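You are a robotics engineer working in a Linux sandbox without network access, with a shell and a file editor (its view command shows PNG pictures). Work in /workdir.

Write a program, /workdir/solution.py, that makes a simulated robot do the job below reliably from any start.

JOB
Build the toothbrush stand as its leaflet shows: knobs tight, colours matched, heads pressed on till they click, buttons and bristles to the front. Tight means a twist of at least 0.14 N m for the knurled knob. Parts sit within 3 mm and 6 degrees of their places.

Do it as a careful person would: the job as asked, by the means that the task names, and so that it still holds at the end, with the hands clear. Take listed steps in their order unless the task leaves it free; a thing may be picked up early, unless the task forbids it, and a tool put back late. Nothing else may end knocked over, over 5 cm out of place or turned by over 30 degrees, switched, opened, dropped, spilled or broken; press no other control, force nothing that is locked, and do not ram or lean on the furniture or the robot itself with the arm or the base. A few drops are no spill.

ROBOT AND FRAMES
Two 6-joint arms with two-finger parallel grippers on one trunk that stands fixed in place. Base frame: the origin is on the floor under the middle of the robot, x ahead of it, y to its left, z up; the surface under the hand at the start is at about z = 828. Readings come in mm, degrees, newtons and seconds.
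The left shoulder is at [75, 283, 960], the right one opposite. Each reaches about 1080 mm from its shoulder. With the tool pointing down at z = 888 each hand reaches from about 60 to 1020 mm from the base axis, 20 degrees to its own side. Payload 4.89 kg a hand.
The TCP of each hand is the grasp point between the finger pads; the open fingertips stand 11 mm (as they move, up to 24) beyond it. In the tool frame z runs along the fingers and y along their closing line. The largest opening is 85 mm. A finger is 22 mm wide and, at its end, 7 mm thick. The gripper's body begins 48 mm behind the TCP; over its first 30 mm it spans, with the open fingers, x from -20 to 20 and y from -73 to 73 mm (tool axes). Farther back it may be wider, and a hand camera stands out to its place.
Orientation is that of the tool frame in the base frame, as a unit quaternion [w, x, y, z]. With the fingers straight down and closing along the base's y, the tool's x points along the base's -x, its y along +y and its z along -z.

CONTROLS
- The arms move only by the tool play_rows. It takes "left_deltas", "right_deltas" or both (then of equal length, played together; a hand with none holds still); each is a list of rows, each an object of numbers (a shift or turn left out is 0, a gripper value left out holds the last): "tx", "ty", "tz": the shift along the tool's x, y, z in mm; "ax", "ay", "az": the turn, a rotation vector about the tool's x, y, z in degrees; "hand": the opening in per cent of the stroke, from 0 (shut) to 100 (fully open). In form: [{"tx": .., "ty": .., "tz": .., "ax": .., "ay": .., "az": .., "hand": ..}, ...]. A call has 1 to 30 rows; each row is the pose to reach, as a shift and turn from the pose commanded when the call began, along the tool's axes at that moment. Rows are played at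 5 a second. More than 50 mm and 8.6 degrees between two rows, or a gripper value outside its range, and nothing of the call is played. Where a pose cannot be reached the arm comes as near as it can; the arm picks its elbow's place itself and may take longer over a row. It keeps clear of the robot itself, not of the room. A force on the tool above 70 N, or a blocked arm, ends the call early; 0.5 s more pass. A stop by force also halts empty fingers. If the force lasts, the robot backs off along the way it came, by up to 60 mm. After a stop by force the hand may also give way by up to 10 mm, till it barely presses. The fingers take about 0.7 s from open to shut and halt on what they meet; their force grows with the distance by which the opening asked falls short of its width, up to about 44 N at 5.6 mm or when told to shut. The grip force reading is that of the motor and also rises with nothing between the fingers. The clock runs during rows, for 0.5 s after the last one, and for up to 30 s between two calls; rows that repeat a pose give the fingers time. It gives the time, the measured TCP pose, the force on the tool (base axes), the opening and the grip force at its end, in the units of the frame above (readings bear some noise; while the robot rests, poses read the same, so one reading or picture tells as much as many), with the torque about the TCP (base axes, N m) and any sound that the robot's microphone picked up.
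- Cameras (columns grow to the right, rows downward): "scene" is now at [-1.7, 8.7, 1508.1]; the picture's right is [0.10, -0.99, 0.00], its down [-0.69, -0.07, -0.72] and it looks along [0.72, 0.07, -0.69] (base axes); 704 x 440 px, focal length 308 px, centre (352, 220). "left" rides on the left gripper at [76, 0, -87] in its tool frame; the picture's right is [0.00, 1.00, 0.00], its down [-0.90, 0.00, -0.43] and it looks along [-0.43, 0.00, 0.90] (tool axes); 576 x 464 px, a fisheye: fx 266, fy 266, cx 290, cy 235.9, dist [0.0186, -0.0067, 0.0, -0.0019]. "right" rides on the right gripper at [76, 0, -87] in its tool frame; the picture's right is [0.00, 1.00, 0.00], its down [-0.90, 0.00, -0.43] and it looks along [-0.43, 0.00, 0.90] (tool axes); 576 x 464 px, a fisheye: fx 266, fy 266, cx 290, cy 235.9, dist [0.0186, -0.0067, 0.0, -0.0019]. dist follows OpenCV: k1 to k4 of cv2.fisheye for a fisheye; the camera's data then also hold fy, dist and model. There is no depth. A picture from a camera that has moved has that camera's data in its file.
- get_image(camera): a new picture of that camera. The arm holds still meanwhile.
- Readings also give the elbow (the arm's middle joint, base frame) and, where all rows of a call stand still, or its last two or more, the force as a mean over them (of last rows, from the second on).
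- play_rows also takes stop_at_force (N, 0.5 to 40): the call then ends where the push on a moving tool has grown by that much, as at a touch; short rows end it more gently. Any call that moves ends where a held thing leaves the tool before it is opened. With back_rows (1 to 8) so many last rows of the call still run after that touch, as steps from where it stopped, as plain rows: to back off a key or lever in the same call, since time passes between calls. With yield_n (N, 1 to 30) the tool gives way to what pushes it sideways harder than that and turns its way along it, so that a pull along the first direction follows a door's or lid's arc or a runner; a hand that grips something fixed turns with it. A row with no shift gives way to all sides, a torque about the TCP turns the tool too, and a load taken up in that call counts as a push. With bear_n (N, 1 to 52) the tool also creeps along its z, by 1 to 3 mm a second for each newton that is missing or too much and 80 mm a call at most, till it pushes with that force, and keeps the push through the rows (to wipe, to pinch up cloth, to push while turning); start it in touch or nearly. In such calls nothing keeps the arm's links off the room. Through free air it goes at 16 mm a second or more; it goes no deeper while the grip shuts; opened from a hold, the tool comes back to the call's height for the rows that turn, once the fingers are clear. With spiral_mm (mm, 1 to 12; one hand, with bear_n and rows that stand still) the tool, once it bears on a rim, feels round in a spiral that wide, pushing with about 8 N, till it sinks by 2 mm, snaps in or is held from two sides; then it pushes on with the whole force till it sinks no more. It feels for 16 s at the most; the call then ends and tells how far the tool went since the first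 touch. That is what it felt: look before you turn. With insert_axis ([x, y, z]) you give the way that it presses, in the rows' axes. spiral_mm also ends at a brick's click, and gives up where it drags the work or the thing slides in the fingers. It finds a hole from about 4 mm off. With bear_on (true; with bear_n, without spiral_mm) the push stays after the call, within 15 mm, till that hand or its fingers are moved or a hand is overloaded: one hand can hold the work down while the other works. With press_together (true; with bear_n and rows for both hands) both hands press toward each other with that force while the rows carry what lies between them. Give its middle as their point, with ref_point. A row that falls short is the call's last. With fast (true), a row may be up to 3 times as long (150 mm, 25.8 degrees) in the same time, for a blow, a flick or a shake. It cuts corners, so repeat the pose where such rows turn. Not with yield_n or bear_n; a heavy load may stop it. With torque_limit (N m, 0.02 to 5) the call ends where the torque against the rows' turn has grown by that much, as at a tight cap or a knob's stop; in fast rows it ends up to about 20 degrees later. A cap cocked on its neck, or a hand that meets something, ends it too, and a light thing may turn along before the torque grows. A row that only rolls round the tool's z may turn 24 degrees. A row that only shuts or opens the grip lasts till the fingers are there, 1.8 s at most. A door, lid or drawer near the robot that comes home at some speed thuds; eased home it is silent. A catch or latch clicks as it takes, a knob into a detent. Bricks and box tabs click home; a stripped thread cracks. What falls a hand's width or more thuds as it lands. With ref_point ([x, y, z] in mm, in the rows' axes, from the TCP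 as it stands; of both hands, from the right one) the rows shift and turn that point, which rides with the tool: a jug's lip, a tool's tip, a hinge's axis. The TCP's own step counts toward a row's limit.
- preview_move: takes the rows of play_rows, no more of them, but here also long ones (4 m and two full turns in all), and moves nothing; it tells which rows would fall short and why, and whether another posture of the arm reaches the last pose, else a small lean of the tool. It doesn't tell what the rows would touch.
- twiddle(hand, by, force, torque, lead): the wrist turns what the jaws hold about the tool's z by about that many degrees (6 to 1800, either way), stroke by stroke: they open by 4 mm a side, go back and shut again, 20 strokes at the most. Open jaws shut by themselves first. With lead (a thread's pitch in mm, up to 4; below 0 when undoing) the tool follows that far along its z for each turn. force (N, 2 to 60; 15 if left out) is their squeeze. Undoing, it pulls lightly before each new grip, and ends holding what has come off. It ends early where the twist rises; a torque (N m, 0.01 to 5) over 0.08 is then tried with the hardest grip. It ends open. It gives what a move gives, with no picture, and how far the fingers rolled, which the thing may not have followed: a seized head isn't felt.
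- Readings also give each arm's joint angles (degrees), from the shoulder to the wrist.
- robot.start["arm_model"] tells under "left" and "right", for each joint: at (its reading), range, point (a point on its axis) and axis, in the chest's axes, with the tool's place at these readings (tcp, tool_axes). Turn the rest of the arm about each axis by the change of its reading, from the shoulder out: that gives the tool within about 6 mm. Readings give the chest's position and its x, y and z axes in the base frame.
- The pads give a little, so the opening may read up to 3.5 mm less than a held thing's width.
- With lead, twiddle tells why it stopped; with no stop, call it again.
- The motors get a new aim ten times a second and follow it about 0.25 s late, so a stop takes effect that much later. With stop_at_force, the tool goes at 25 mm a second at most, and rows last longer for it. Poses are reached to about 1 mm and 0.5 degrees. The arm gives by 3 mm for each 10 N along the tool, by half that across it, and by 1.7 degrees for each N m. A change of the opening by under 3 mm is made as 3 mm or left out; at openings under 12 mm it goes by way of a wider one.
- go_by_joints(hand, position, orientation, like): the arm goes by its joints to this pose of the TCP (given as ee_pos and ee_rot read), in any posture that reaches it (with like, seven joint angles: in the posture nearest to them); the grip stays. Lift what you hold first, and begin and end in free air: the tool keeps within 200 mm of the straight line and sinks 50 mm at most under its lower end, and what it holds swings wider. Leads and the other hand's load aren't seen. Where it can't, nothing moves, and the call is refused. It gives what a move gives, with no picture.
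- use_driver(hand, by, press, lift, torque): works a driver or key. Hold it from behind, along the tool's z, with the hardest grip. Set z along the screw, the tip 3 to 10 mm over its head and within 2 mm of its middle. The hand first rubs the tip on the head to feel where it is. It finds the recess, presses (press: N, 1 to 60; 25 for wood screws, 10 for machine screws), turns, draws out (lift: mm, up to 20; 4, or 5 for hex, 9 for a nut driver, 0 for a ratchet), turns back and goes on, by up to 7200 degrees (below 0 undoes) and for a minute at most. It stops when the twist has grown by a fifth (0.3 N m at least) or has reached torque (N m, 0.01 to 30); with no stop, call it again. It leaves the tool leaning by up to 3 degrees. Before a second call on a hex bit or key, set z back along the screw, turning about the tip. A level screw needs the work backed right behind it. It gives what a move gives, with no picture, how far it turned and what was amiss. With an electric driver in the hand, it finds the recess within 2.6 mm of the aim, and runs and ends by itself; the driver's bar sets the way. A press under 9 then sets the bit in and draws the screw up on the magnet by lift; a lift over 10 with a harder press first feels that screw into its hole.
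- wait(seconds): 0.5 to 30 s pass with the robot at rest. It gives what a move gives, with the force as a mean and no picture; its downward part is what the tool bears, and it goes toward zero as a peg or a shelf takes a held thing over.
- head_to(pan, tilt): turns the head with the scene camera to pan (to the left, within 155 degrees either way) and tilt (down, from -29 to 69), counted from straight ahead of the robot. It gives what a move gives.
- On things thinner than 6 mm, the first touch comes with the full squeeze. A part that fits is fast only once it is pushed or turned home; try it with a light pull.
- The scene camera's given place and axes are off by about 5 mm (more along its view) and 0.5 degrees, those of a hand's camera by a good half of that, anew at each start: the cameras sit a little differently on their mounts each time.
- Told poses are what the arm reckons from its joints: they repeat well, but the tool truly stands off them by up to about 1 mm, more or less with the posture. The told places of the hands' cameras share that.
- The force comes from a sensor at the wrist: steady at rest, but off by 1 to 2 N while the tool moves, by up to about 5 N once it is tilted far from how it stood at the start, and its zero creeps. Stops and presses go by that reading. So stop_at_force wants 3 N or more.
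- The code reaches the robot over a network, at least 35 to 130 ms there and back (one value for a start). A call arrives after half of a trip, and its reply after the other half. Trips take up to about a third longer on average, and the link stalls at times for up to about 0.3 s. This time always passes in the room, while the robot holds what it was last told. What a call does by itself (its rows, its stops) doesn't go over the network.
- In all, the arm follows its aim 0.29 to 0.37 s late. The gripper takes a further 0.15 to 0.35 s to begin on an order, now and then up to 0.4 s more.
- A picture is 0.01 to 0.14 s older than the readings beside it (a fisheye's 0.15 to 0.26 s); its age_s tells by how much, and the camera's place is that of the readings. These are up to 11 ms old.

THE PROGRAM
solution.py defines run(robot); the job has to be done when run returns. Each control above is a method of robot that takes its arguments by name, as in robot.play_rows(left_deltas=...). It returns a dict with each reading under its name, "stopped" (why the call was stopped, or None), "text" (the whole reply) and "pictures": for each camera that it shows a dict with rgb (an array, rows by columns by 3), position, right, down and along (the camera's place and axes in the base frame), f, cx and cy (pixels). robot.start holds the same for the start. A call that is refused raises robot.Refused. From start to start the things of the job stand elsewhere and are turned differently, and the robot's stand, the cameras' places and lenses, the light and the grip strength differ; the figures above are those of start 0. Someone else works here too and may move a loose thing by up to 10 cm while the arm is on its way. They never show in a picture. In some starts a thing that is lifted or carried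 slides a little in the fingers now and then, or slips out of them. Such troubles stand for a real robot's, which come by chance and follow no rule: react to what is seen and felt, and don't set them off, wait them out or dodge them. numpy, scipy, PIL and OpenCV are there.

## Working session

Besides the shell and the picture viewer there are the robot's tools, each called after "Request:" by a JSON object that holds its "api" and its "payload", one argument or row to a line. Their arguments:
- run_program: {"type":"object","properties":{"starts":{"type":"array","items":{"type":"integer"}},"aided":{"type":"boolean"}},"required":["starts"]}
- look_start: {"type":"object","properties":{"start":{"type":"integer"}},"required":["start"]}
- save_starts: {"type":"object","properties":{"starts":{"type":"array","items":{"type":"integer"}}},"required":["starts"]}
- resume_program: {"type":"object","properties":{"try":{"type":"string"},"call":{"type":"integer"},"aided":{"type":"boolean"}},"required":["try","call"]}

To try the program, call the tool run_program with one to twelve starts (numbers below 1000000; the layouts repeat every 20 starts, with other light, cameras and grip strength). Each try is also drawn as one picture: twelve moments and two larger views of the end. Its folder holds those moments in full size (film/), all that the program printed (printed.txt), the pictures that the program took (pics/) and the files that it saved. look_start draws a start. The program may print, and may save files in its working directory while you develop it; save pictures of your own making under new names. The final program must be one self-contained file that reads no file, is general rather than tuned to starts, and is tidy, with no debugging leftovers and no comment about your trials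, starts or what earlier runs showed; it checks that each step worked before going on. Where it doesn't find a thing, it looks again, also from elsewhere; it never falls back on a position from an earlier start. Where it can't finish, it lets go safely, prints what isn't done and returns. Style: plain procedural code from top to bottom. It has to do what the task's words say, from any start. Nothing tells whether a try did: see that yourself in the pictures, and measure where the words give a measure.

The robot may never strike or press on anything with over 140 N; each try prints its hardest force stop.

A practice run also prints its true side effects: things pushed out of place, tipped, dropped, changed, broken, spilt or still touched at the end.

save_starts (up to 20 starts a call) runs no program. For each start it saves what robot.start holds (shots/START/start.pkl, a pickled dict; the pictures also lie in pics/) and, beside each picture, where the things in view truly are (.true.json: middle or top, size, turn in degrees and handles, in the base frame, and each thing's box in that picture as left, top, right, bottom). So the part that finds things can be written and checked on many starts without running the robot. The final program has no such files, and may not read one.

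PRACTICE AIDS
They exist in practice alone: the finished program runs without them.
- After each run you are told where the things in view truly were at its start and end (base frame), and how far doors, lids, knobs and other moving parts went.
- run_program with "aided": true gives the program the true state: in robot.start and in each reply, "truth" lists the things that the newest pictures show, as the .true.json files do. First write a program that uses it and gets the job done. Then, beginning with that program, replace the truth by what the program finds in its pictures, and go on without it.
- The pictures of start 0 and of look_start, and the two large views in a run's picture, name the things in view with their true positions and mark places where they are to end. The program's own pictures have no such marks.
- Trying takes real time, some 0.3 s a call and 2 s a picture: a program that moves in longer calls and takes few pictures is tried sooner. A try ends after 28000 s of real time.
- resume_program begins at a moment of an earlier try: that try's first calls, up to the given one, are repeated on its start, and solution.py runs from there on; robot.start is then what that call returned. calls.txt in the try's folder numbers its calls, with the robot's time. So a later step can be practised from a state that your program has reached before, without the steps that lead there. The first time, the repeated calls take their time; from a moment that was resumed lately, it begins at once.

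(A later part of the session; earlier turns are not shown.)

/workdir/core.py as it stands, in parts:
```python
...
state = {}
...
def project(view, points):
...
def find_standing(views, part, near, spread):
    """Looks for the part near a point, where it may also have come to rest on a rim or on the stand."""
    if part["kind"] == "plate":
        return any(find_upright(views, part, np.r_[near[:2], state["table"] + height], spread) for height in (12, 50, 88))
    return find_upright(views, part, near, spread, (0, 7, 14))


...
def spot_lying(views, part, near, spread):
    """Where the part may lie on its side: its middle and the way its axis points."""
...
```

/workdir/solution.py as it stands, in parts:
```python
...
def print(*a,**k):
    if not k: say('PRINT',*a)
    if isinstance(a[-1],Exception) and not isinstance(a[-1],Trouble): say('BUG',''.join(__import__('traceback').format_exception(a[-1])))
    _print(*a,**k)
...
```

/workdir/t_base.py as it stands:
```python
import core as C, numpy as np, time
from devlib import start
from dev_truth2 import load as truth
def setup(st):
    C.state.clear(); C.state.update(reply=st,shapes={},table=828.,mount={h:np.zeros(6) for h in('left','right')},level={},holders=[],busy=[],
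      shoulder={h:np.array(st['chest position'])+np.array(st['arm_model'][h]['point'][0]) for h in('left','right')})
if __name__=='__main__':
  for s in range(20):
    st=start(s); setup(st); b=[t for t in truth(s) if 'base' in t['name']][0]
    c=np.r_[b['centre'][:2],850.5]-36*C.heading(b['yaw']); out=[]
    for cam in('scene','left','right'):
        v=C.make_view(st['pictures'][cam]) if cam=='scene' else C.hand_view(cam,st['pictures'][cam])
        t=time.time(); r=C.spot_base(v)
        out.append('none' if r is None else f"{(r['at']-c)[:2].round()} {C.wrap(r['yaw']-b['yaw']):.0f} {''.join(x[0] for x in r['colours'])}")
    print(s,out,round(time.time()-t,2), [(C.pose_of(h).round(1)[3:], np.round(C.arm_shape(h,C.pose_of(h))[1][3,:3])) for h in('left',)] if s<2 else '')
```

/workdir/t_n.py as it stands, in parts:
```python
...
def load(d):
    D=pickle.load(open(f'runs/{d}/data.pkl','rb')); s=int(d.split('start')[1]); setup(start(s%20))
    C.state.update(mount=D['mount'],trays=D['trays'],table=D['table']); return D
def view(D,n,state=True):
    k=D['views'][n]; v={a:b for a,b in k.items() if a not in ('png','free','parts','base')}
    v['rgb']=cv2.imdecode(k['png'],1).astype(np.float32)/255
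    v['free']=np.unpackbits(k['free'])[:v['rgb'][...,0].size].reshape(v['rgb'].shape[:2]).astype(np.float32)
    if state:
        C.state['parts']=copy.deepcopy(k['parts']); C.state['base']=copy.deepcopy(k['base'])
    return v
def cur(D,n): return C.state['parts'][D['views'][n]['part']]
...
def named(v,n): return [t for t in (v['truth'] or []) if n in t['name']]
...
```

```bash
cd /workdir && cat > t_k4.py <<'EOF'
from t_n import *
D=load('047_start274')
for n in (71,111):
    v=view(D,n); print([(t['name'],t['centre'],t['yaw'],t['tilt']) for t in named(v,'knob')])
EOF
python t_k4.py; sed -n 1,234p src/h_plan.py
```

```text
[('knurled knob', [621.0, 389.0, 841.0], -94.0, 0), ('knurled knob', [605.0, 364.0, 843.0], 152.0, 86)]
[('knurled knob', [621.0, 389.0, 841.0], -94.0, 0), ('knurled knob', [605.0, 364.0, 843.0], 152.0, 86)]


# ---------------------------------------------------------------- choosing a grip
# A grip is the foot and the axes of a part in the tool frame. A target is the point where the
# foot is to end, how far above it the way down begins, the yaws allowed (None: any) and the
# part's lean (0: it stands; 90 either way: it lies, and the yaws are the tool's).

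def by_web(part):
    """A plate whose edges can't be got at is taken by the web between two holes."""
    return part["kind"] == "plate" and bool(part.get("cramped"))


def grasp_of(part):
    return WEB_GRASP if by_web(part) else GRASP[part["kind"]]


def wide(part):
    """The opening with which the fingers pass the part."""
    usual = 14 if part["kind"] in ("handle", "head") else 18
    return grasp_of(part)[2] + (21 if by_web(part) else 9 if part.get("cramped") else usual)


def grasps(part):
    """The poses from which the part could be taken, each with how awkward it is."""
    kind, at, axes = part["kind"], part["at"], part["axes"]
    height, depth, width = grasp_of(part)
    radius, length = SIZE[kind]
    lying = abs(axes[2, 2]) < 0.7
    if by_web(part):
        options = [((0, 0, height), abs(tilt) / 4, bearing(way * axes[:, 1]), tilt - np.degrees(np.arcsin(way * axes[2, 1])))
                   for way in (-1, 1) for tilt in (0, -10, 10, -20, 20)]
    elif kind == "plate":
        options = [((along, 0, height), abs(along) / 40, bearing(way * axes[:, 0]),
                    tilt - np.degrees(np.arcsin(way * axes[2, 0])))
                   for along in (0, -45, 45, -70, 70) for way in (-1, 1) for tilt in (0, -10, 10) if abs(axes[2, 1]) < 0.2]
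    elif upright(part):
        row = yaw_of(part) if kind == "head" else rim_through(part)  # the fingers have to close along this
        yaws = yaw_of(part) + np.arange(0, 360, 15) if row is None else (row - 90, row + 90)
        tilts = (0, -10, 10, -20, 20, -30, 30, -38) + (38, 46) * part.get("cramped", False)
        options = [((0, 0, height), 0, yaw, tilt) for tilt in tilts for yaw in yaws]
    elif lying:
        options = [((0, 0, height), number, bearing(way * axes[:, 2]), tilt) for way in (-1, 1)
                   for number, height in enumerate(FALLEN_GRASPS[kind]) for tilt in range(-35, 56, 10)]
    else:
        options = [((0, 0, length - height), 0, yaw, tilt) for yaw in range(0, 360, 30) for tilt in (-35, 55)]
    beyond = fingertip(width) - depth if kind == "plate" or upright(part) else 2.0
    floor = floor_under(middle_of(part))
    asides = (0, -5, 5) if part.get("cramped") and kind != "plate" else (0,)  # how far off the pads' middle the part may be
    for offset, cost, yaw, tilt in options:
        point = at + axes @ offset
        corner = beyond * np.cos(np.radians(tilt)) + 11 * abs(np.sin(np.radians(tilt)))
        point[2] = corner + max(floor + 2.5, point[2] - (3 + 0.45 * radius if lying else corner))
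        for yaw, aside in itertools.product(wrap(yaw) + np.array([-360, 0, 360]), asides):
            if abs(yaw) < 200:
                pose = make_pose(point + aside * heading(yaw), yaw, tilt)
                pose[:3] -= (fingertip(width) - beyond) * tool_axes(pose)[:, 2]
                yield pose, cost + (not lying) * abs(tilt) / 15 + (yaw / 100) ** 2 + abs(aside) / 5


def grip_at(part, place, axes):
    return axes.T @ (part["at"] - place), axes.T @ part["axes"]


def pose_for(grip, foot, yaw, lean=0.0):
    """The pose with that yaw in which the gripped part stands upright, or leans, with its foot at the point."""
    offset, axes = grip
    pose = make_pose(foot, yaw, wrap(np.degrees(np.arctan2(axes[0, 2], -axes[2, 2])) + lean))
    pose[:3] -= tool_axes(pose) @ offset
    return pose


def tool_yaws(grip, yaws):
    """The tool's yaws that give the gripped part one of the yaws allowed."""
    if yaws is None:
        return np.arange(-180.0, 181.0, 15.0)
    own = bearing(tool_axes(pose_for(grip, np.zeros(3), 0)) @ grip[1][:, 0])
    options = np.add.outer(wrap(np.array(yaws) - own), (-360, 0, 360)).ravel()
    return options[np.abs(options) < 200]


def rating(hand, pose, rise, balls, blocks):
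    """What it costs in reach, room and tilt to come down on a pose; infinite if it can't be done."""
    spare = min(arm_shape(hand, pose)[0], arm_shape(hand, raised(pose, rise))[0])
    if abs(pose[4]) > 70 or spare < 2 or clearance(hand, pose, balls, blocks)[1] < 1.5:
        return np.inf
    gap = min(clearance(hand, raised(pose, height), balls, blocks)[1] for height in (12, 40))
    return np.inf if gap < 3 else max(0, 25 - spare) / 15 + max(0, 14 - gap) / 3 + (pose[4] / 42) ** 2


def clear_height(part, pose):
    """How far above a grasp the fingertips are clear of the part's top."""
    radius, height = SIZE[part["kind"]]
    top = middle_of(part)[2] + max(height / 2 * abs(part["axes"][2, 2]), radius)
    return max(30.0, top + 42 - pose[2])


def best_placing(hand, part, grip, targets, blocks, start_yaw, limit=np.inf):
    """The cheapest way to bring a gripped part to one of the targets: cost, target, tool yaw."""
    best = (limit, None, None)
    for number, (foot, rise, yaws, lean) in enumerate(targets):
        balls = gripper_shape(wide(part))
        if lean:
            balls = np.r_[balls, load_shape(dict(part, grip=grip))]
        options = [(0.15 * number + (yaw / 100) ** 2 + abs(yaw - start_yaw) / 200, yaw)
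                   for yaw in (yaws if lean else tool_yaws(grip, yaws))]
        for cost, yaw in sorted(options):
            if cost < best[0]:
                cost += rating(hand, pose_for(grip, foot, yaw, lean), rise + 12, balls, blocks)
                best = min(best, (cost, targets[number], yaw), key=lambda option: option[0])
    return best


def times_tried(part, pose):
    """How often the part has been reached for in much this way."""
    return sum(np.linalg.norm(pose[:3] - tried[:3]) < 12 and abs(wrap(2 * (pose[3] - tried[3]))) < 50
               and abs(pose[4] - tried[4]) < 15 for tried in part.get("tried", ()))


def choose_grip(part, targets):
    """The best hand, grasp pose, target and yaw at the target; None if there is no way."""
    blocks = obstacles([part])
    options = [(cost + 0.8 * (hand != state["working"]) + 3 * times_tried(part, pose), hand, pose)
               for pose, cost in grasps(part) for hand in state["mount"]]
    best, plan, hopeless = np.inf, None, set()
    for cost, hand, pose in sorted(options, key=lambda option: option[0]):
        if cost >= best:
            break
        if (hand, pose[4]) in hopeless:
            continue
        cost += rating(hand, pose, clear_height(part, pose), gripper_shape(wide(part)), blocks)
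        if cost < best:
            grip = grip_at(part, pose[:3], tool_axes(pose))
            more, target, yaw = best_placing(hand, part, grip, targets, blocks, pose[3], best - cost)
            if target is not None:
                best, plan = cost + more, (hand, pose, target, yaw)
            elif plan is None and part["kind"] in ("spacer", "knob", "beaker") and upright(part):
                hopeless.add((hand, pose[4]))
    return plan


def pinches(part):
    """Ways to pinch a part anyhow, be it askew, by its ends or by its top alone: cost, pose and opening."""
    (radius, length), middle, axis = SIZE[part["kind"]], middle_of(part), part["axes"][:, 2]
    slim, floor = length > 3 * radius, floor_under(middle)
    for yaw, along in itertools.product(range(-170, 171, 10), (0, -0.3, 0.3) if slim else (0,)):
        cosine = abs(heading(yaw + 90) @ axis)
        sine = np.sqrt(1 - cosine ** 2) + 1e-6
        width = min((22 * cosine + 2 * radius) / sine, np.inf if along else length * cosine + 2 * radius * sine)
        if width > 76 or (slim and 0.55 < cosine < 0.98):
            continue
        for tilt, aside, depth in itertools.product((0, -20, 20, -38, 38), (0, -6, 6, -10, 10), (radius - 3, 1.5)):
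            pose = make_pose(middle + along * length * axis + aside * heading(yaw), yaw, tilt)
            pose[2] = max(pose[2] - depth, floor + 2 + 11 * abs(np.sin(np.radians(tilt))))
            pose[:3] -= fingertip(width) * tool_axes(pose)[:, 2]
            cost = abs(tilt) / 20 + abs(aside) / 4 + abs(along) + abs(yaw) / 200 + (depth < 2) + 4 * cosine * sine
            for margin, risk in ((14, 0), (7, 1.5)):
                yield cost + risk + 3 * times_tried(part, pose), pose, min(width + margin, STROKE)


def choose_pinch(part):
    """The hand, the pose and the opening for pinching a fallen part, and the pose for putting it down in the open."""
    blocks, middle = obstacles([part]), middle_of(part)
    spots = sorted(free_spots(part, SIZE[part["kind"]][1] / 2 * part["axes"][:, 2] * (1, 1, 0)), key=lambda spot: -spot[0])
    for (_, pose, opening), hand in itertools.product(sorted(pinches(part), key=lambda pinch: pinch[0]), SIDE):
        if rating(hand, pose, 40, gripper_shape(opening), blocks) < np.inf:
            for _, spot in spots:
                goal = pose + np.r_[spot[:2] - middle[:2], spot[2] - floor_under(middle), 0, 0]
                if rating(hand, goal, 40, gripper_shape(opening), blocks) < np.inf:
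                    return hand, pose, opening, goal
    return None


def pressing_pose(hand, point):
    """Where the hand's shut fingers can hold the tray down, as near the point as may be."""
    blocks = obstacles()
    spots = level_grid(point, 140, 140, 10.0).reshape(-1, 3)
    spots[:, 2] = floor_under(spots)
    spots = spots[(spots[:, 2] == state["table"] + TRAY_FLOOR) & (distances(spots + UP * 16, blocks).min(0) > 12)]
    for spot in sorted(spots, key=lambda spot: np.linalg.norm(spot - point)):
        outward = bearing(spot - state["shoulder"][hand])
        for tilt, turn in itertools.product((0, -20, -35, -43, -50), (0, -15, 15)):
            pose = make_pose(spot + UP * (4 - 11 * np.sin(np.radians(tilt))), outward + turn, tilt)
            pose[:3] -= fingertip(0) * tool_axes(pose)[:, 2]
            if rating(hand, pose, 40, gripper_shape(0), blocks) < np.inf:
                return pose
    raise Trouble("there is no way to hold the tray down")


def seat_target(part):
    """The part's place on the stand."""
    kind, yaw = part["kind"], state["base"]["yaw"]
    height, entry = SEAT[kind]
    yaws = {"plate": (yaw, yaw + 180), "handle": (yaw,), "head": (yaw,)}.get(kind)
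    return on_base(part["along"], height), entry, yaws, 0


def free_spots(part, reach):
    """Places on the counter or in the dark tray for a part that reaches so far to either side, each with its merit."""
    left, right = (state["trays"][hand]["at"] for hand in ("left", "right"))
    blocks = np.r_[obstacles([part]), [tray_block("right")]]
    spots = level_grid((left + right) / 2 - (40, 0, 0), 80, 400, 20.0).reshape(-1, 3)
    spots[:, 2] = floor_under(spots)
    spots = spots[spots[:, 2] < state["table"] + TRAY_FLOOR + 1]
    points = (spots[:, None] + np.linspace(-reach, reach, 7)).reshape(-1, 3)
    room, inside = (gaps.reshape(-1, 7).min(1) - SIZE[part["kind"]][0]
                    for gaps in (room_at(points, blocks), points[:, 0] - state["edge"]))
    toppling = 75 * (part["kind"] == "handle")
    merit = np.minimum(room, 45) + np.minimum(inside, 45 + toppling) - 0.08 * np.abs(spots[:, 1])
    return [(merit[number], spots[number]) for number in np.flatnonzero((room > 12) & (inside > 15))]


def standing_targets(part):
    """Free places where the part can be stood, to be taken up again in another way."""
    plate, targets = part["kind"] == "plate", []
    options = [(merit, spot, (yaw, yaw + 180) if plate else None) for yaw in (range(0, 180, 15) if plate else [0])
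               for merit, spot in free_spots(part, 100 * plate * heading(yaw))]
    for _, spot, yaws in sorted(options, key=lambda option: -option[0]):
        if len(targets) < 8 and all(np.linalg.norm(spot - target[0]) > 35 for target in targets):
            targets.append((spot, 15.0, yaws, 0))
    return targets


def lying_targets(part):
    """Free places where the part can be laid so that a hand can then take it from its top end and stand it up."""
    (radius, length), blocks, targets = SIZE[part["kind"]], obstacles([part]), []
    options = [(merit - 20 * heading(way)[0], spot, way) for way in range(90, 271, 30)
               for merit, spot in free_spots(part, heading(way) * (length / 2 - 0.5 * radius))]
    for _, spot, way in sorted(options, key=lambda option: -option[0])[:80]:
        laid = dict(part, at=spot + UP * radius - heading(way) * length / 2, axes=lying_axes(way), cramped=False)
        steep = [pose for pose, cost in grasps(laid) if tool_axes(pose)[:, 2] @ heading(way) < -0.5]
        if len(targets) < 24 and any(rating(hand, pose, 40, gripper_shape(wide(laid)), blocks) < np.inf
                                     for pose in steep[:10] for hand in SIDE):
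            targets += [(laid["at"] + UP * 4, 15.0, (wrap(way + 90 - lean),), lean) for lean in (-90, 90)]
    return targets
```

```bash
cd /workdir && cat src/dev.txt && cat > t_k5.py <<'EOF'
from t_n import *
for run in ('028_start122','047_start271','047_start274'):
    D=load(run); C.state.update(edge=D.get('edge') or 540,holders=D.get('holders',[]),busy=[])
    V=D['views']; n=0
    while n<len(V)-2:
        if all('search' in V[k]['tag'] and 'examine' not in V[k]['tag'] for k in (n,n+1,n+2)) and V[n]['part'] is not None:
            view(D,n); p=cur(D,n)
            if p['kind']=='knob':
                vs=[view(D,k) for k in (n,n+1,n+2)]; view(D,n); p=cur(D,n)
                ts=[t for v in vs for t in named(v,'knob') if 45<t['tilt']<135]
                if ts:
                    c=np.array(ts[0]['centre'],float); px=[C.project(v,c[None])[0].round() for v in vs]
                    ly=C.spot_lying(vs,dict(p),np.r_[c[:2],868],60)
                    print(run,n,V[n]['tag'],[int(np.linalg.norm(v['place']-c)) for v in vs],[(np.round(l[0]-c,0)[:2].tolist(),round(float(l[1])%180),round(l[2],2)) for l in ly],ts[0]['yaw'],C.find_standing(vs,dict(p),np.r_[c[:2],868],60))
            n+=3
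        else: n+=1
EOF
python t_k5.py | head -60
```

```text
import pickle,inspect as _insp,time as _time
OUT=open('out.txt','w'); KEPT=[]; FITS=[]
def say(*a): _print(f"{state['reply']['time']:6.1f}",*a,file=OUT); OUT.flush()
def r1(x,n=1): return np.round(np.asarray(x,float),n).tolist()
def dump(): pickle.dump(dict(views=KEPT,truth=state['robot'].start.get('truth'),mount=state['mount'],trays=state['trays'],table=state['table'],edge=state.get('edge'),holders=state['holders']),open('data.pkl','wb'))
def look(camera):
    r=state["robot"].get_image(camera=camera); picture=r["pictures"][camera]; state['LT']=r.get('truth')
    v=make_view(picture) if camera == "scene" else hand_view(camera, picture)
    k={a:b for a,b in v.items() if a not in('rgb','free')}
    k.update(png=cv2.imencode('.png',picture['rgb'],[cv2.IMWRITE_PNG_COMPRESSION,1])[1],free=np.packbits(v['free']>0),truth=r.get('truth'),hand=camera,time=state['reply']['time'],
             tag='/'.join(f.function for f in _insp.stack(0)[1:3]),part=state.get('DEVPART'),parts=pickle.loads(pickle.dumps(state['parts'])),base=dict(state.get('base',{})))
    KEPT.append(k); return v
def true_of(part):
    c=[t for t in (state.get('LT') or []) if part['kind'] in t['name'] and part.get('colour','') in t['name'] and 'tray' not in t['name']]
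    if not c or 'at' not in part: return ''
    mid=part['at']+part['axes'][:,2]*SIZE[part['kind']][1]/2
    t=min(c,key=lambda t:np.linalg.norm(t['centre']-mid))
    return f"err {r1(mid-t['centre'])} yaw {wrap(yaw_of(part)-t['yaw']):.1f} lean {np.degrees(np.arccos(min(1,part['axes'][2,2]))):.1f}/{t['tilt']}"
def fits():
    s=' '.join(f'{a:.2f}({b})' for a,b in (FITS if len(FITS)<7 else FITS[:3]+FITS[-3:])); FITS.clear(); return s
def hook(name,after):
    f=globals()[name]
    def g(*a,**k):
        try: r=f(*a,**k)
        except Trouble as e: say('  !',name,e,fits()); raise
        after(r,*a,**k); return r
    globals()[name]=g
def status(h): return f"{r1(pose_of(h))} F={r1(force_on(h))} op={opening_of(h):.1f}"
def _call(r,name,**k):
    extra=[l for l in r['text'].split('\n') if l and not any(l.startswith(p) for p in('time','left_','right_','chest','head ','truth','left joints allow','right joints allow'))]
    extra=[l for l in extra if 'changed by as much as was asked' not in l]
    if extra: say('    >',name,extra)
    if name=='twiddle': say('    twiddled',status(k['hand']),r[k['hand']+'_ft_torque'])
hook('call',_call)
LAST=[None]
hook('fit_outline',lambda r,*a,**k:(FITS.append((r[2],r[3])),LAST.__setitem__(0,r[0])))
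hook('fit_mount',lambda r,h,v:(FITS.clear(),say('mount',h,r,r1(state['mount'][h],2),r1(state['base']['at']),round(state['base']['yaw'],2))))
hook('spot_tray',lambda r,*a:say('tray',r and (r1(r['at']),r['yaw'])))
hook('find_upright',lambda r,v,p,*a:say(' find',name_of(p),r,r1(p.get('at',0)),true_of(p),fits(),f'v{len(KEPT)-1}'))
hook('measure_grip',lambda r,v,p:say(' grip',r1(p['grip'][0]),true_of(p),fits(),f'v{len(KEPT)-1}'))
hook('follow_stand',lambda r,*a:say(' stand',r,r1(state['base']['at']),round(state['base']['yaw'],2),fits()))
hook('inspect',lambda r,v,p:say(' inspect',name_of(p),p['placed'],p['done'],r1(p['at']-seat_target(p)[0]),true_of(p),'z',round(LAST[0][2]-seat_target(p)[0][2],1),fits(),f'v{len(KEPT)-1}'))
hook('aim',lambda r,v,p:p['kind']=='head' and say(' aim',r1(r-seat_target(p)[0]),fits()))
hook('find_lying',lambda r,v,p,*a:say(' lying',name_of(p),r,r1(p.get('at',0)),r1(p['axes'][:,2],2) if r else '',true_of(p),fits(),f'v{len(KEPT)-1}'))
hook('examine',lambda r,p:say(' examined',r,true_of(p),r1(p['axes'][:,2],2)))
hook('choose_grip',lambda r,p,t:say(' plan',r and (r[0],r1(r[1],0),round(r[3]),r1(r[2][0],0),r[2][3])))
hook('choose_pinch',lambda r,p:say(' PINCH',r and (r[0],r1(r[1],0),round(r[2]),r1(r[3],0)),r1(p['axes'][:,2],2)))
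hook('move_clear',lambda r,p:say(' moved clear',r1(middle_of(p))))
hook('set_opening',lambda r,h,o:o==0 and _insp.stack(0)[2].function=='move_clear' and say(' pinched',status(h)))
hook('poise',lambda r,p,f,*a:say(' poise miss',r1(f-in_hand(p)),status(p['held'])))
hook('feel_down',lambda r,p,l,f:say(' down',f,'N left',round(r,1),status(p['held'])))
hook('take',lambda r,h,*a:say(' took',r,status(h)))
hook('roll',lambda r,h,by,**k:k and say('  roll',round(by),status(h),r[h+'_ft_torque'],r[h+'_gripper_force']))
hook('press_head',lambda r,p:say(' pressed',status(p['held'])))
hook('label_yaw',lambda r,v,p:(FITS.clear(),say(' label',None if r is None else round(wrap(r-state['base']['yaw']),1),true_of(dict(p,axes=yaw_axes(r or 0))),f'v{len(KEPT)-1}')))
hook('bristle_yaw',lambda r,v,p:say(' facing',r,true_of(dict(p,axes=yaw_axes(r or 0)))))
hook('travel',lambda r,*a,**k:None)
_print=print
def print(*a,**k):
    if not k: say('PRINT',*a)
    if isinstance(a[-1],Exception) and not isinstance(a[-1],Trouble): say('BUG',''.join(__import__('traceback').format_exception(a[-1])))
    _print(*a,**k)
_install=install
def install(part,along):
    state['DEVPART']=[p is part for p in state['parts']].index(True); say('INSTALL',name_of(part),along,f'cpu {_time.process_time():.0f}'); _install(part,along); dump()
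_recover=recover
def recover(part): say('RECOVER',status(state['working'])); _recover(part)
_run=run
def run(robot):
    try: _run(robot); say('END')
    finally: dump()
028_start122 46 look_around/search [303, 305, 271] [([0.0, -2.0], 89, np.float64(0.63))] 176.0 True
028_start122 59 look_around/search [294, 313, 266] [([1.0, 1.0], 85, np.float64(0.61))] -94.0 True
028_start122 67 look_around/search [288, 319, 309] [([2.0, 0.0], 81, np.float64(0.53))] -94.0 True
028_start122 75 look_around/search [352, 307, 343] [([-1.0, 1.0], 93, np.float64(0.66))] -94.0 False
028_start122 78 look_around/search [339, 368, 268] [([1.0, 2.0], 87, np.float64(0.62))] -94.0 True
028_start122 81 look_around/search [394, 395, 305] [([-1.0, 2.0], 89, np.float64(0.62))] -94.0 False
028_start122 89 look_around/search [394, 390, 470] [] -94.0 True
028_start122 92 look_around/search [421, 349, 467] [] -94.0 True
028_start122 95 look_around/search [508, 475, 606] [] -94.0 True
028_start122 103 look_around/search [551, 466, 625] [] -94.0 True
028_start122 111 look_around/search [708, 661, 818] [] -94.0 True
028_start122 114 look_around/search [741, 654, 833] [] -94.0 True
047_start271 88 look_around/search [320, 305, 298] [([1.0, -0.0], 149, np.float64(0.62))] 61.0 True
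047_start271 96 look_around/search [326, 310, 306] [([-0.0, 0.0], 147, np.float64(0.65))] 62.0 True
047_start271 104 look_around/search [325, 309, 305] [([0.0, -1.0], 146, np.float64(0.59))] 62.0 True
047_start271 117 look_around/search [326, 309, 305] [([-0.0, 1.0], 156, np.float64(0.56))] 75.0 True
047_start271 125 look_around/search [351, 326, 311] [] 75.0 True
047_start271 138 look_around/search [295, 314, 314] [([1.0, -0.0], 162, np.float64(0.62))] 75.0 False
047_start271 151 look_around/search [350, 323, 401] [([1.0, -1.0], 160, np.float64(0.68))] 75.0 True
047_start271 159 look_around/search [353, 324, 403] [([1.0, -1.0], 160, np.float64(0.7))] 75.0 True
047_start271 167 look_around/search [395, 388, 476] [] 75.0 True
047_start271 178 look_around/search [327, 311, 367] [([1.0, -1.0], 160, np.float64(0.69))] 75.0 False
047_start271 181 look_around/search [295, 314, 314] [([-0.0, 1.0], 163, np.float64(0.58))] 75.0 False
047_start271 194 look_around/search [354, 313, 341] [] 75.0 True
047_start271 207 look_around/search [349, 330, 407] [([1.0, -1.0], 179, np.float64(0.73))] 75.0 True
047_start271 220 look_around/search [394, 389, 477] [] 75.0 True
047_start274 68 look_around/search [322, 299, 311] [([-3.0, 3.0], 56, np.float64(0.56))] 152.0 True
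047_start274 76 look_around/search [315, 297, 307] [([-3.0, 3.0], 57, np.float64(0.48))] 152.0 True
047_start274 84 look_around/search [316, 298, 307] [([-3.0, 3.0], 57, np.float64(0.48))] 152.0 True
047_start274 92 look_around/search [315, 297, 307] [([-3.0, 3.0], 59, np.float64(0.51))] 152.0 True
047_start274 100 look_around/search [315, 298, 307] [([-3.0, 3.0], 58, np.float64(0.56))] 152.0 True
047_start274 108 look_around/search [316, 297, 307] [([-3.0, 3.0], 59, np.float64(0.56))] 152.0 True
047_start274 116 look_around/search [315, 298, 307] [([-3.0, 3.0], 59, np.float64(0.56))] 152.0 True
047_start274 124 look_around/search [315, 298, 307] [([-3.0, 2.0], 61, np.float64(0.55))] 152.0 True
047_start274 132 look_around/search [315, 297, 307] [([-3.0, 3.0], 58, np.float64(0.52))] 152.0 True
047_start274 140 look_around/search [316, 297, 307] [([-3.0, 3.0], 57, np.float64(0.51))] 152.0 True
047_start274 148 look_around/search [315, 298, 307] [([-3.0, 3.0], 57, np.float64(0.47))] 152.0 True
047_start274 156 look_around/search [316, 298, 308] [([-3.0, 3.0], 57, np.float64(0.51))] 152.0 True
```

```bash
cd /workdir && cat src/z_pin.py; cat mkdrop3.py | head -60; cat build.sh; cat src/b_arm.py src/c_move.py
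```

```text
RNG=np.random.default_rng(int(_time.time()*1000)%100000)
def drop_at(part,loc,way):
    hand0='right' if part['kind'] in HOLDERS else 'left'
    tr=state['trays'][hand0]; r,L=SIZE[part['kind']]; spot=tr['at']+yaw_axes(tr['yaw'])@np.r_[loc,4]
    for h in (16,24,34,46):
        T=[(spot+UP*(r+h)-heading(w)*L/2,15.,(wrap(w+90-lean),),lean) for w in tr['yaw']+way+np.array([0,180,20,-20,160,200,45,-45,135,225]) for lean in (-90,90)]
        plan=choose_grip(part,T)
        if plan: break
    else: return say('no drop plan')
    hand,pose,target,yaw=plan
    if not take(hand,part,pose,False): return
    lift(hand,35); travel(hand,pose_for(part['grip'],target[0],yaw,target[3])); in_hand(part)
    part.update(held=False,lost=True,fallen=True,devforce=True); set_opening(hand,wide(part)); lift(hand,70)
    q=state['robot'].get_image(camera=hand)
    say('DROPPED',name_of(part),[(r1((t['centre']-tr['at'])@yaw_axes(tr['yaw']),0),t['yaw'],t['tilt']) for t in q.get('truth',[]) if part['kind'] in t['name'] and part.get('colour','') in t['name']])
_plan_for=plan_for
def plan_for(part,seat):
    r=_plan_for(part,seat); say(' plan_for',r is not None)
    return None if part.pop('devforce',False) else r
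_call2=call
def call(name,**k):
    return {'text':'torque asked'} if name=='twiddle' else _call2(name,**k)
def build():
    survey()
    rods = sorted(RODS, key=lambda along: -on_base(along)[1])
    for kind, places in (("spacer", rods), ("plate", [0.0]), ("knob", rods)):
        for along, part in zip(places, sorted(parts_of(kind), key=awkwardness)):
            part['along']=along; state['DEVPART']=[p is part for p in state['parts']].index(True)
            try:
                if kind=='spacer' and rim_through(part) is None: drop_at(part,(RNG.uniform(-50,20),RNG.choice([26,-82])),0)
                if kind=='knob': drop_at(part,[(-52,62),(95,62),(0,81),(52,55),(-20,-81),(-110,20)][RNG.integers(6)],RNG.uniform(0,180))
            except Trouble as e: say('drop failed',e); recover(part)
            install(part, along)
            if not part.get('placed'): return
    for along,colour in list(zip(DISCS, state["base"]["colours"]))[:2]:
        part=parts_of('head',colour=colour)[0]; part['along']=along; state['DEVPART']=[p is part for p in state['parts']].index(True)
        try:
            drop_at(part,(RNG.uniform(-70,70),RNG.choice([-80,-75,20])),RNG.uniform(-20,20))
            if search(part): plan_for(part,seat_target(part)); move_clear(part); search(part); say('after',_plan_for(part,seat_target(part)) is not None)
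        except Trouble as e: say('head failed',e); recover(part)
"""mkdrop.py 'layout:kindN@frac,...' ... : dev build that opens the fingers in mid-carry, to practise the recovery."""
import sys,subprocess,numpy as np,t_plan,core
table={}
for a in sys.argv[1:]:
    s,spec=a.split(':'); t_plan.world(int(s)%20); b=core.state['base']
    table[(round(b['at'][0]),round(b['at'][1]),round(b['yaw']))]={d.split('@')[0]:float(d.split('@')[1]) for d in spec.split(',') if d}
open('src/z_drop.py','w').write('''
DROPS=%r
SEEN={}
_glide=glide
def glide(hand,waypoints,opening=None,step=35.,**o):
    held=[p for p in state['parts'] if p.get('held')==hand]
    if held and 'hover' in [f.function for f in _insp.stack(0)[1:4]] and not held[0].get('devseen'):
        p=held[0]; p['devseen']=True; SEEN[p['kind']]=SEEN.get(p['kind'],0)+1; b=state['base']
        drops=DROPS[min(DROPS,key=lambda k:np.linalg.norm(np.subtract(k,(*b['at'][:2],b['yaw']))))]
        frac=drops.get(p['kind']+str(SEEN[p['kind']]))
        if frac is not None:
            start=pose_of(hand); poses=spaced([start]+list(waypoints),step); k=min(int(frac*len(poses)) if frac<1 else int(frac)-2,27); poses=(poses+poses[-1:]*3)[:k+3]
            place,axes=measured(hand)
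            rows=[make_row(axes.T@(q[:3]-place),Rotation.from_matrix(axes.T@tool_axes(q)).as_rotvec(degrees=True)) for q in poses]
            rows[k]['hand']=min(100,(GRASP[p['kind']][2]+9)/.85); play(hand,rows); set_opening(hand,0)
            q=state['robot'].get_image(camera=hand)
            say('DROPPED',name_of(p),status(hand),[(t['centre'],t['yaw'],t['tilt']) for t in q.get('truth',[]) if p['kind'] in t['name'] and p.get('colour','') in t['name']])
            raise Trouble('dev drop')
    _glide(hand,waypoints,opening,step,**o)
_fbr=face_by_row
def face_by_row(parts):
    _fbr(parts); b=state['base']; drops=DROPS[min(DROPS,key=lambda k:np.linalg.norm(np.subtract(k,(*b['at'][:2],b['yaw']))))]
    for p in parts:
        if p['kind']=='handle' and 'axes' in p: p['axes']=yaw_axes(drops.get(p['colour'],0))@p['axes']
def build():
    survey()
    rods = sorted(RODS, key=lambda along: -on_base(along)[1])
    for kind, places in (("spacer", rods), ("plate", [0.0])):
        for along, part in zip(places, sorted(parts_of(kind), key=awkwardness)): install(part, along)
_call2=call
def call(name,**k):
    return {'text':'torque asked'} if name=='twiddle' else _call2(name,**k)
'''%table)
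subprocess.run('./build.sh dev.txt z_drop.py && sed -i "s/turned + sweep < 5.3 \* 360/turned < 300/" solution.py',shell=True)
#!/bin/bash
# build.sh FILES... : joins the parts into solution.py
cd /workdir/src; cat [a-y]_*.py > ../core.py; cat ../core.py "$@" > ../solution.py; python3 -m py_compile ../solution.py

# ---------------------------------------------------------------- arm and room model

def arm_azimuth(hand, wrist):
    """The way the arm points when its wrist is at that place."""
    out = wrist - state["shoulder"][hand]
    return bearing(out) + SIDE[hand] * np.degrees(np.arcsin(ARM_OFFSET / max(np.hypot(out[0], out[1]), ARM_OFFSET + 1)))


def arm_shape(hand, pose):
    """Returns the reach to spare (below 0: out of reach) and balls that cover the arm."""
    axes, shoulder = tool_axes(pose), state["shoulder"][hand]
    wrist = pose[:3] - TOOL * axes[:, 2]
    azimuth = arm_azimuth(hand, wrist)
    normal = heading(azimuth + 90)
    link = np.cross(axes[:, 2], normal)
    link /= np.linalg.norm(link)
    knuckle = wrist - WRIST * link
    forearm_end = knuckle + SIDE[hand] * ARM_OFFSET * normal
    span = forearm_end - shoulder
    length = np.linalg.norm(span)
    roll = np.degrees(np.arctan2(link @ axes[:, 1], -link @ axes[:, 0]))
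    roll = abs(pose[3] - azimuth + wrap(-roll - pose[3] + azimuth))
    fold = np.degrees(np.arcsin(SIDE[hand] * axes[:, 2] @ normal))  # folded too far, fingers or camera meet the forearm
    spare = min(UPPER_ARM + FOREARM - 6 - length, length - 250, 5 * (170 - roll), 5 * (43 - fold),
                3 * (np.linalg.norm(pose[:3] + axes @ (78, 0, -100) - forearm_end) - 90))
    foot = min((length ** 2 + UPPER_ARM ** 2 - FOREARM ** 2) / (2 * length), UPPER_ARM)
    elbow = shoulder + (span * foot + np.cross(span, normal) * np.sqrt(UPPER_ARM ** 2 - foot ** 2)) / length
    centres = [wrist, knuckle, (knuckle + forearm_end) / 2]
    centres += [forearm_end + (elbow - forearm_end) * k for k in (0, 0.15, 0.3, 0.45)]
    return spare, np.c_[centres, np.full(len(centres), 52.0)]


def fingertip(opening):
    """How far the fingertips stand beyond the TCP."""
    return np.sqrt(57.15 ** 2 - (opening / 2 - 5.4) ** 2) - 32.6


def gripper_shape(opening):
    """Balls (x, y, z, radius) that cover the gripper, in the tool frame."""
    opening = round(opening)
    if opening not in state["shapes"]:
        half, tip = opening / 2, fingertip(opening)
        knee = np.array([57 + 0.11 * opening, -64 - 0.28 * opening])
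        rods = [  # from (y, z), to (y, z), radius, half width
            ((half + 3.5, tip - 3.5), (half + 3.5, tip - 36), 3.5, 8),
            ((half + 9, tip - 9), (half + 9, tip - 36), 4, 6),
            ((half + 9, tip - 43), (half + 27, tip - 51), 6.5, 9),
            ((half + 27, tip - 51), knee, 6.5, 9),
            ((half + 8, tip - 46), (14, -80), 6, 14),
            (knee, (30, -84), 6.5, 3),
            ((6, -59), (32, -84), 10, 11),
        ]
        balls = []
        for start, end, radius, width in rods:
            count = int(np.hypot(*np.subtract(end, start)) / radius) + 2
            for y, z in np.linspace(start, end, count):
                balls += [(x, s * y, z, radius) for x in (-width, 0, width) for s in (-1, 1)]
        balls += [(x, y, -110, 12) for x in (-27, 0, 27) for y in (-20, 20)]
        balls += [(0, 0, z, 41) for z in (-125, -150, -175, -200)]
        balls += [(-46, y, z, 13) for y in (-9, 9) for z in (-92, -105, -118)]
        balls += [(78, 0, -100, 21), (55, 0, -114, 11)]
        state["shapes"][opening] = np.array(balls, float)
    return state["shapes"][opening]


def block(centre, half, yaw=0.0, corner=0.0, axes=None):
    """An obstacle: a box whose upright edges may be rounded."""
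    axes = yaw_axes(yaw) if axes is None else axes
    return np.r_[centre, axes.ravel(), half, corner]


def post(foot, radius, height, axes=np.eye(3)):
    return block(foot + axes[:, 2] * height / 2, (radius, radius, height / 2), corner=radius, axes=axes)


def distances(points, blocks):
    """Signed distance of each point (columns) from each block (rows)."""
    local = np.abs((points[None] - blocks[:, None, :3]) @ blocks[:, 3:12].reshape(-1, 3, 3))
    corner = blocks[:, None, 15]
    beyond = local - blocks[:, None, 12:15]
    flat = beyond[..., :2] + corner[..., None]
    side = np.linalg.norm(np.maximum(flat, 0), axis=2) + np.minimum(flat.max(2), 0) - corner
    top = beyond[..., 2]
    return np.hypot(np.maximum(side, 0), np.maximum(top, 0)) + np.minimum(np.maximum(side, top), 0)


def clearance(hand, pose, balls, blocks):
    """Returns the reach to spare and the least gap (30 at most) between arm, gripper or load and the blocks."""
    spare, arm = arm_shape(hand, pose)
    centres = pose[:3] + balls[:, :3] @ tool_axes(pose).T
    gap = min(30.0, (distances(arm[:, :3], blocks) - arm[:, 3]).min())
    near = blocks[distances(centres[::7], blocks).min(1) < 130]
    if len(near):
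        gap = min(gap, (distances(centres, near) - balls[:, 3]).min())
    return spare, gap

# ---------------------------------------------------------------- moving

def call(name, **arguments):
    try:
        state["reply"] = getattr(state["robot"], name)(**arguments)
    except state["robot"].Refused as refusal:
        raise Trouble("the robot refused: %s" % refusal)
    if re.search("heard:.*(snap|click)", state["reply"]["text"]):
        state["clicked"] = True
    return state["reply"]


def measured(hand):
    """The TCP's place and the tool's axes, as last read."""
    reply = state["reply"]
    w, x, y, z = reply[hand + "_ee_rot"]
    return np.array(reply[hand + "_ee_pos"], float), Rotation.from_quat([x, y, z, w]).as_matrix()


def pose_of(hand):
    place, axes = measured(hand)
    joints = state["reply"][hand + "_joint angles"]
    rough = (joints[6] - joints[0]) * SIDE[hand]
    yaw = rough + wrap(np.degrees(np.arctan2(-axes[0, 1], axes[1, 1])) - rough)
    return make_pose(place, yaw, np.degrees(np.arctan2(-axes[:, 2] @ heading(yaw), -axes[2, 2])))


def opening_of(hand):
    return float(np.clip(state["reply"][hand + "_opening"], 0, STROKE))


def force_on(hand):
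    return np.array(state["reply"][hand + "_contact_force"], float)


def make_row(shift, turn=(0, 0, 0)):
    return dict(zip(("tx", "ty", "tz", "ax", "ay", "az"), map(float, np.r_[shift, turn])))


def play(hand, rows, **options):
    return call("play_rows", **{hand + "_deltas": rows}, **options)


def play_poses(hand, poses, opening=None, **options):
    """Plays the poses as rows; returns why the arm was stopped, or None."""
    while poses:
        place, axes = measured(hand)
        moves = [(axes.T @ (pose[:3] - place), Rotation.from_matrix(axes.T @ tool_axes(pose)).as_rotvec(degrees=True))
                 for pose in poses[:30]]
        extra = int(np.linalg.norm(moves[0][1]) / 8.5)  # a knock may have left the hand leaning
        rows = [make_row(*np.multiply(moves[0], k / (extra + 1))) for k in range(1, extra + 1)]
        rows += [make_row(*move) for move in moves[:30 - extra]]
        poses = poses[30 - extra:]
        if opening is not None:
            rows[0]["hand"] = 100 * opening / STROKE
        if play(hand, rows, **options)["stopped"]:
            return state["reply"]["stopped"]
    return None


def spaced(waypoints, step, turn=8.0):
    """Poses along the waypoints, at most a step or a turn apart."""
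    waypoints = np.array(waypoints)
    legs = np.diff(waypoints, axis=0)
    lengths = np.maximum(np.linalg.norm(legs[:, :3], axis=1) / step, np.linalg.norm(legs[:, 3:], axis=1) / turn)
    poses = []
    for start, leg, length in zip(waypoints, legs, lengths):
        count = int(np.ceil(length))
        poses += [start + leg * k / count for k in range(1, count + 1)]
    return poses or [waypoints[-1]]


def glide(hand, waypoints, opening=None, step=35.0, **options):
    """Moves through the waypoints and comes to rest."""
    start = pose_of(hand)
    poses = [start] + spaced([start] + list(waypoints), step)
    if len(poses) > 3:
        poses[1:-1] = [0.7 * poses[0] + 0.3 * poses[1]] + poses[1:-1] + [0.3 * poses[-2] + 0.7 * poses[-1]]
    stopped = play_poses(hand, poses[1:] + poses[-1:], opening, **options)
    if stopped:
        raise Trouble("the %s hand was stopped: %s" % (hand, stopped))


def shift(hand, by, step=5.0, **options):
    """Shifts the tool in a straight line; returns why it was stopped, or None."""
    by = measured(hand)[1].T @ np.asarray(by, float)
    count = int(np.clip(np.ceil(np.linalg.norm(by) / step), 1, 29))
    rows = [make_row(by * k / count) for k in range(1, count + 1)]
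    return play(hand, rows + rows[-1:], **options)["stopped"]


def set_opening(hand, opening):
    """Opens or shuts the fingers; returns the opening reached."""
    play(hand, [{"hand": 100 * opening / STROKE}] * 2)
    return opening_of(hand)


def carried(hand):
    """Balls that cover what the hand holds."""
    loads = [load_shape(part, SAG.get(part["kind"], 0)) for part in state["parts"] if part.get("held") == hand]
    return np.concatenate([np.zeros((0, 4))] + loads)


def within_reach(hand, pose, spare=15.0):
    """The pose, drawn in towards the shoulder as far as the arm's reach asks."""
    step = np.r_[10 * unit(state["shoulder"][hand][:2] - pose[:2]), 0, 0, 0]
    while arm_shape(hand, pose)[0] < min(spare, arm_shape(hand, pose + step)[0] - 3):
        pose = pose + step
    return pose.copy()


def low_ways(hand, start, goal, balls, blocks):
    """Ways on which a load stays low and over flat ground, so that a fall does little harm; the best comes first."""
    blocks = np.r_[blocks, [block((state["edge"] + BARE_DEPTH + 100, 0, state["table"]), (100, 900, 60))]]
    tracks, ways = [[goal]], []
    for lane in (start[0], goal[0], *(state["edge"] + np.arange(50, 236, 30))):
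        tracks.append([np.r_[lane, start[1:]], np.r_[lane, goal[1:]], goal])
    for track in tracks:
        poses = np.array([start] + spaced([start] + track, CARRY_STEP))
        poses[:, 2] = lowest = min(start[2], goal[2])
        poses[[0, -1], 2] = start[2], goal[2]
        for pose in poses[1:-1]:
            while pose[2] < lowest + 220:
                lacking = 22 - clearance(hand, pose, balls, blocks)[1]
                if lacking <= 0:
                    break
                pose[2] += max(6, lacking)
        heights = np.minimum(np.maximum.accumulate(poses[:, 2]), np.maximum.accumulate(poses[::-1, 2])[::-1])
        poses[:, 2] = maximum_filter1d(heights, 3)
        uneven = room_at(poses[:, :3] * (1, 1, 0) + UP * state["table"], blocks) < 18
        risk = poses[:, 2] - lowest + 30 + 2 * np.maximum(state["edge"] + 80 - poses[:, 0], 0) + 100 * uneven
        ways.append((risk.sum(), list(poses) + [goal]))
    return [way for _, way in sorted(ways, key=lambda way: way[0])]


def travel(hand, goal, opening=None):
    """Goes to the goal by a way that keeps arm, gripper and load clear of everything known."""
    start, blocks = pose_of(hand), obstacles()
    load = carried(hand)
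    balls = np.r_[gripper_shape(opening_of(hand)), load]
    if opening is not None and abs(opening - opening_of(hand)) > 3:
        balls = np.r_[balls, gripper_shape(opening)]
    ends = [clearance(hand, pose, balls, blocks) for pose in (start, goal)]
    if ends[1][0] < -12:
        raise Trouble("the %s hand cannot reach there" % hand)
    least_spare = min(0.0, ends[0][0], ends[1][0]) - 1
    ways, detours = low_ways(hand, start, goal, balls, blocks) if len(load) else [[goal]], []
    margin, step = (16.0, CARRY_STEP) if len(load) else (25.0, 45.0)
    for height in max(start[2], goal[2]) + np.array([0, 25, 50, 80, 120, 160, 220]):
        above = [within_reach(hand, raised(pose, height - pose[2]), 3) for pose in (start, goal)]
        middle = (above[0] + above[1]) / 2
        middle[:2] += 0.2 * (state["shoulder"][hand][:2] * (1, 0) - middle[:2])
        ways.append(above + [goal])
        (detours if len(load) else ways).append([above[0], middle, above[1], goal])  # it may leave the counter
        detours.append([above[0], *(np.array(above) * (1, 1, 1, 1, 0)), above[1], goal])  # it turns untilted
    best = (-np.inf, None)
    for way in ways + detours:
        worst = np.inf
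        for pose in spaced([start] + way, 16, 8):
            spare, gap = clearance(hand, pose, balls, blocks)
            wanted = min([margin] + [end[1] + 0.15 * np.linalg.norm(pose[:3] - at[:3])
                                     for end, at in zip(ends, (start, goal))])
            worst = min(worst, gap - wanted, -100 if spare < least_spare else np.inf)
            if worst <= best[0]:
                break
        if worst > best[0]:
            best = (worst, way)
        if best[0] > -1:
            break
    if best[0] < -18:
        raise Trouble("no clear way for the %s hand" % hand)
    glide(hand, best[1], opening, step)
```

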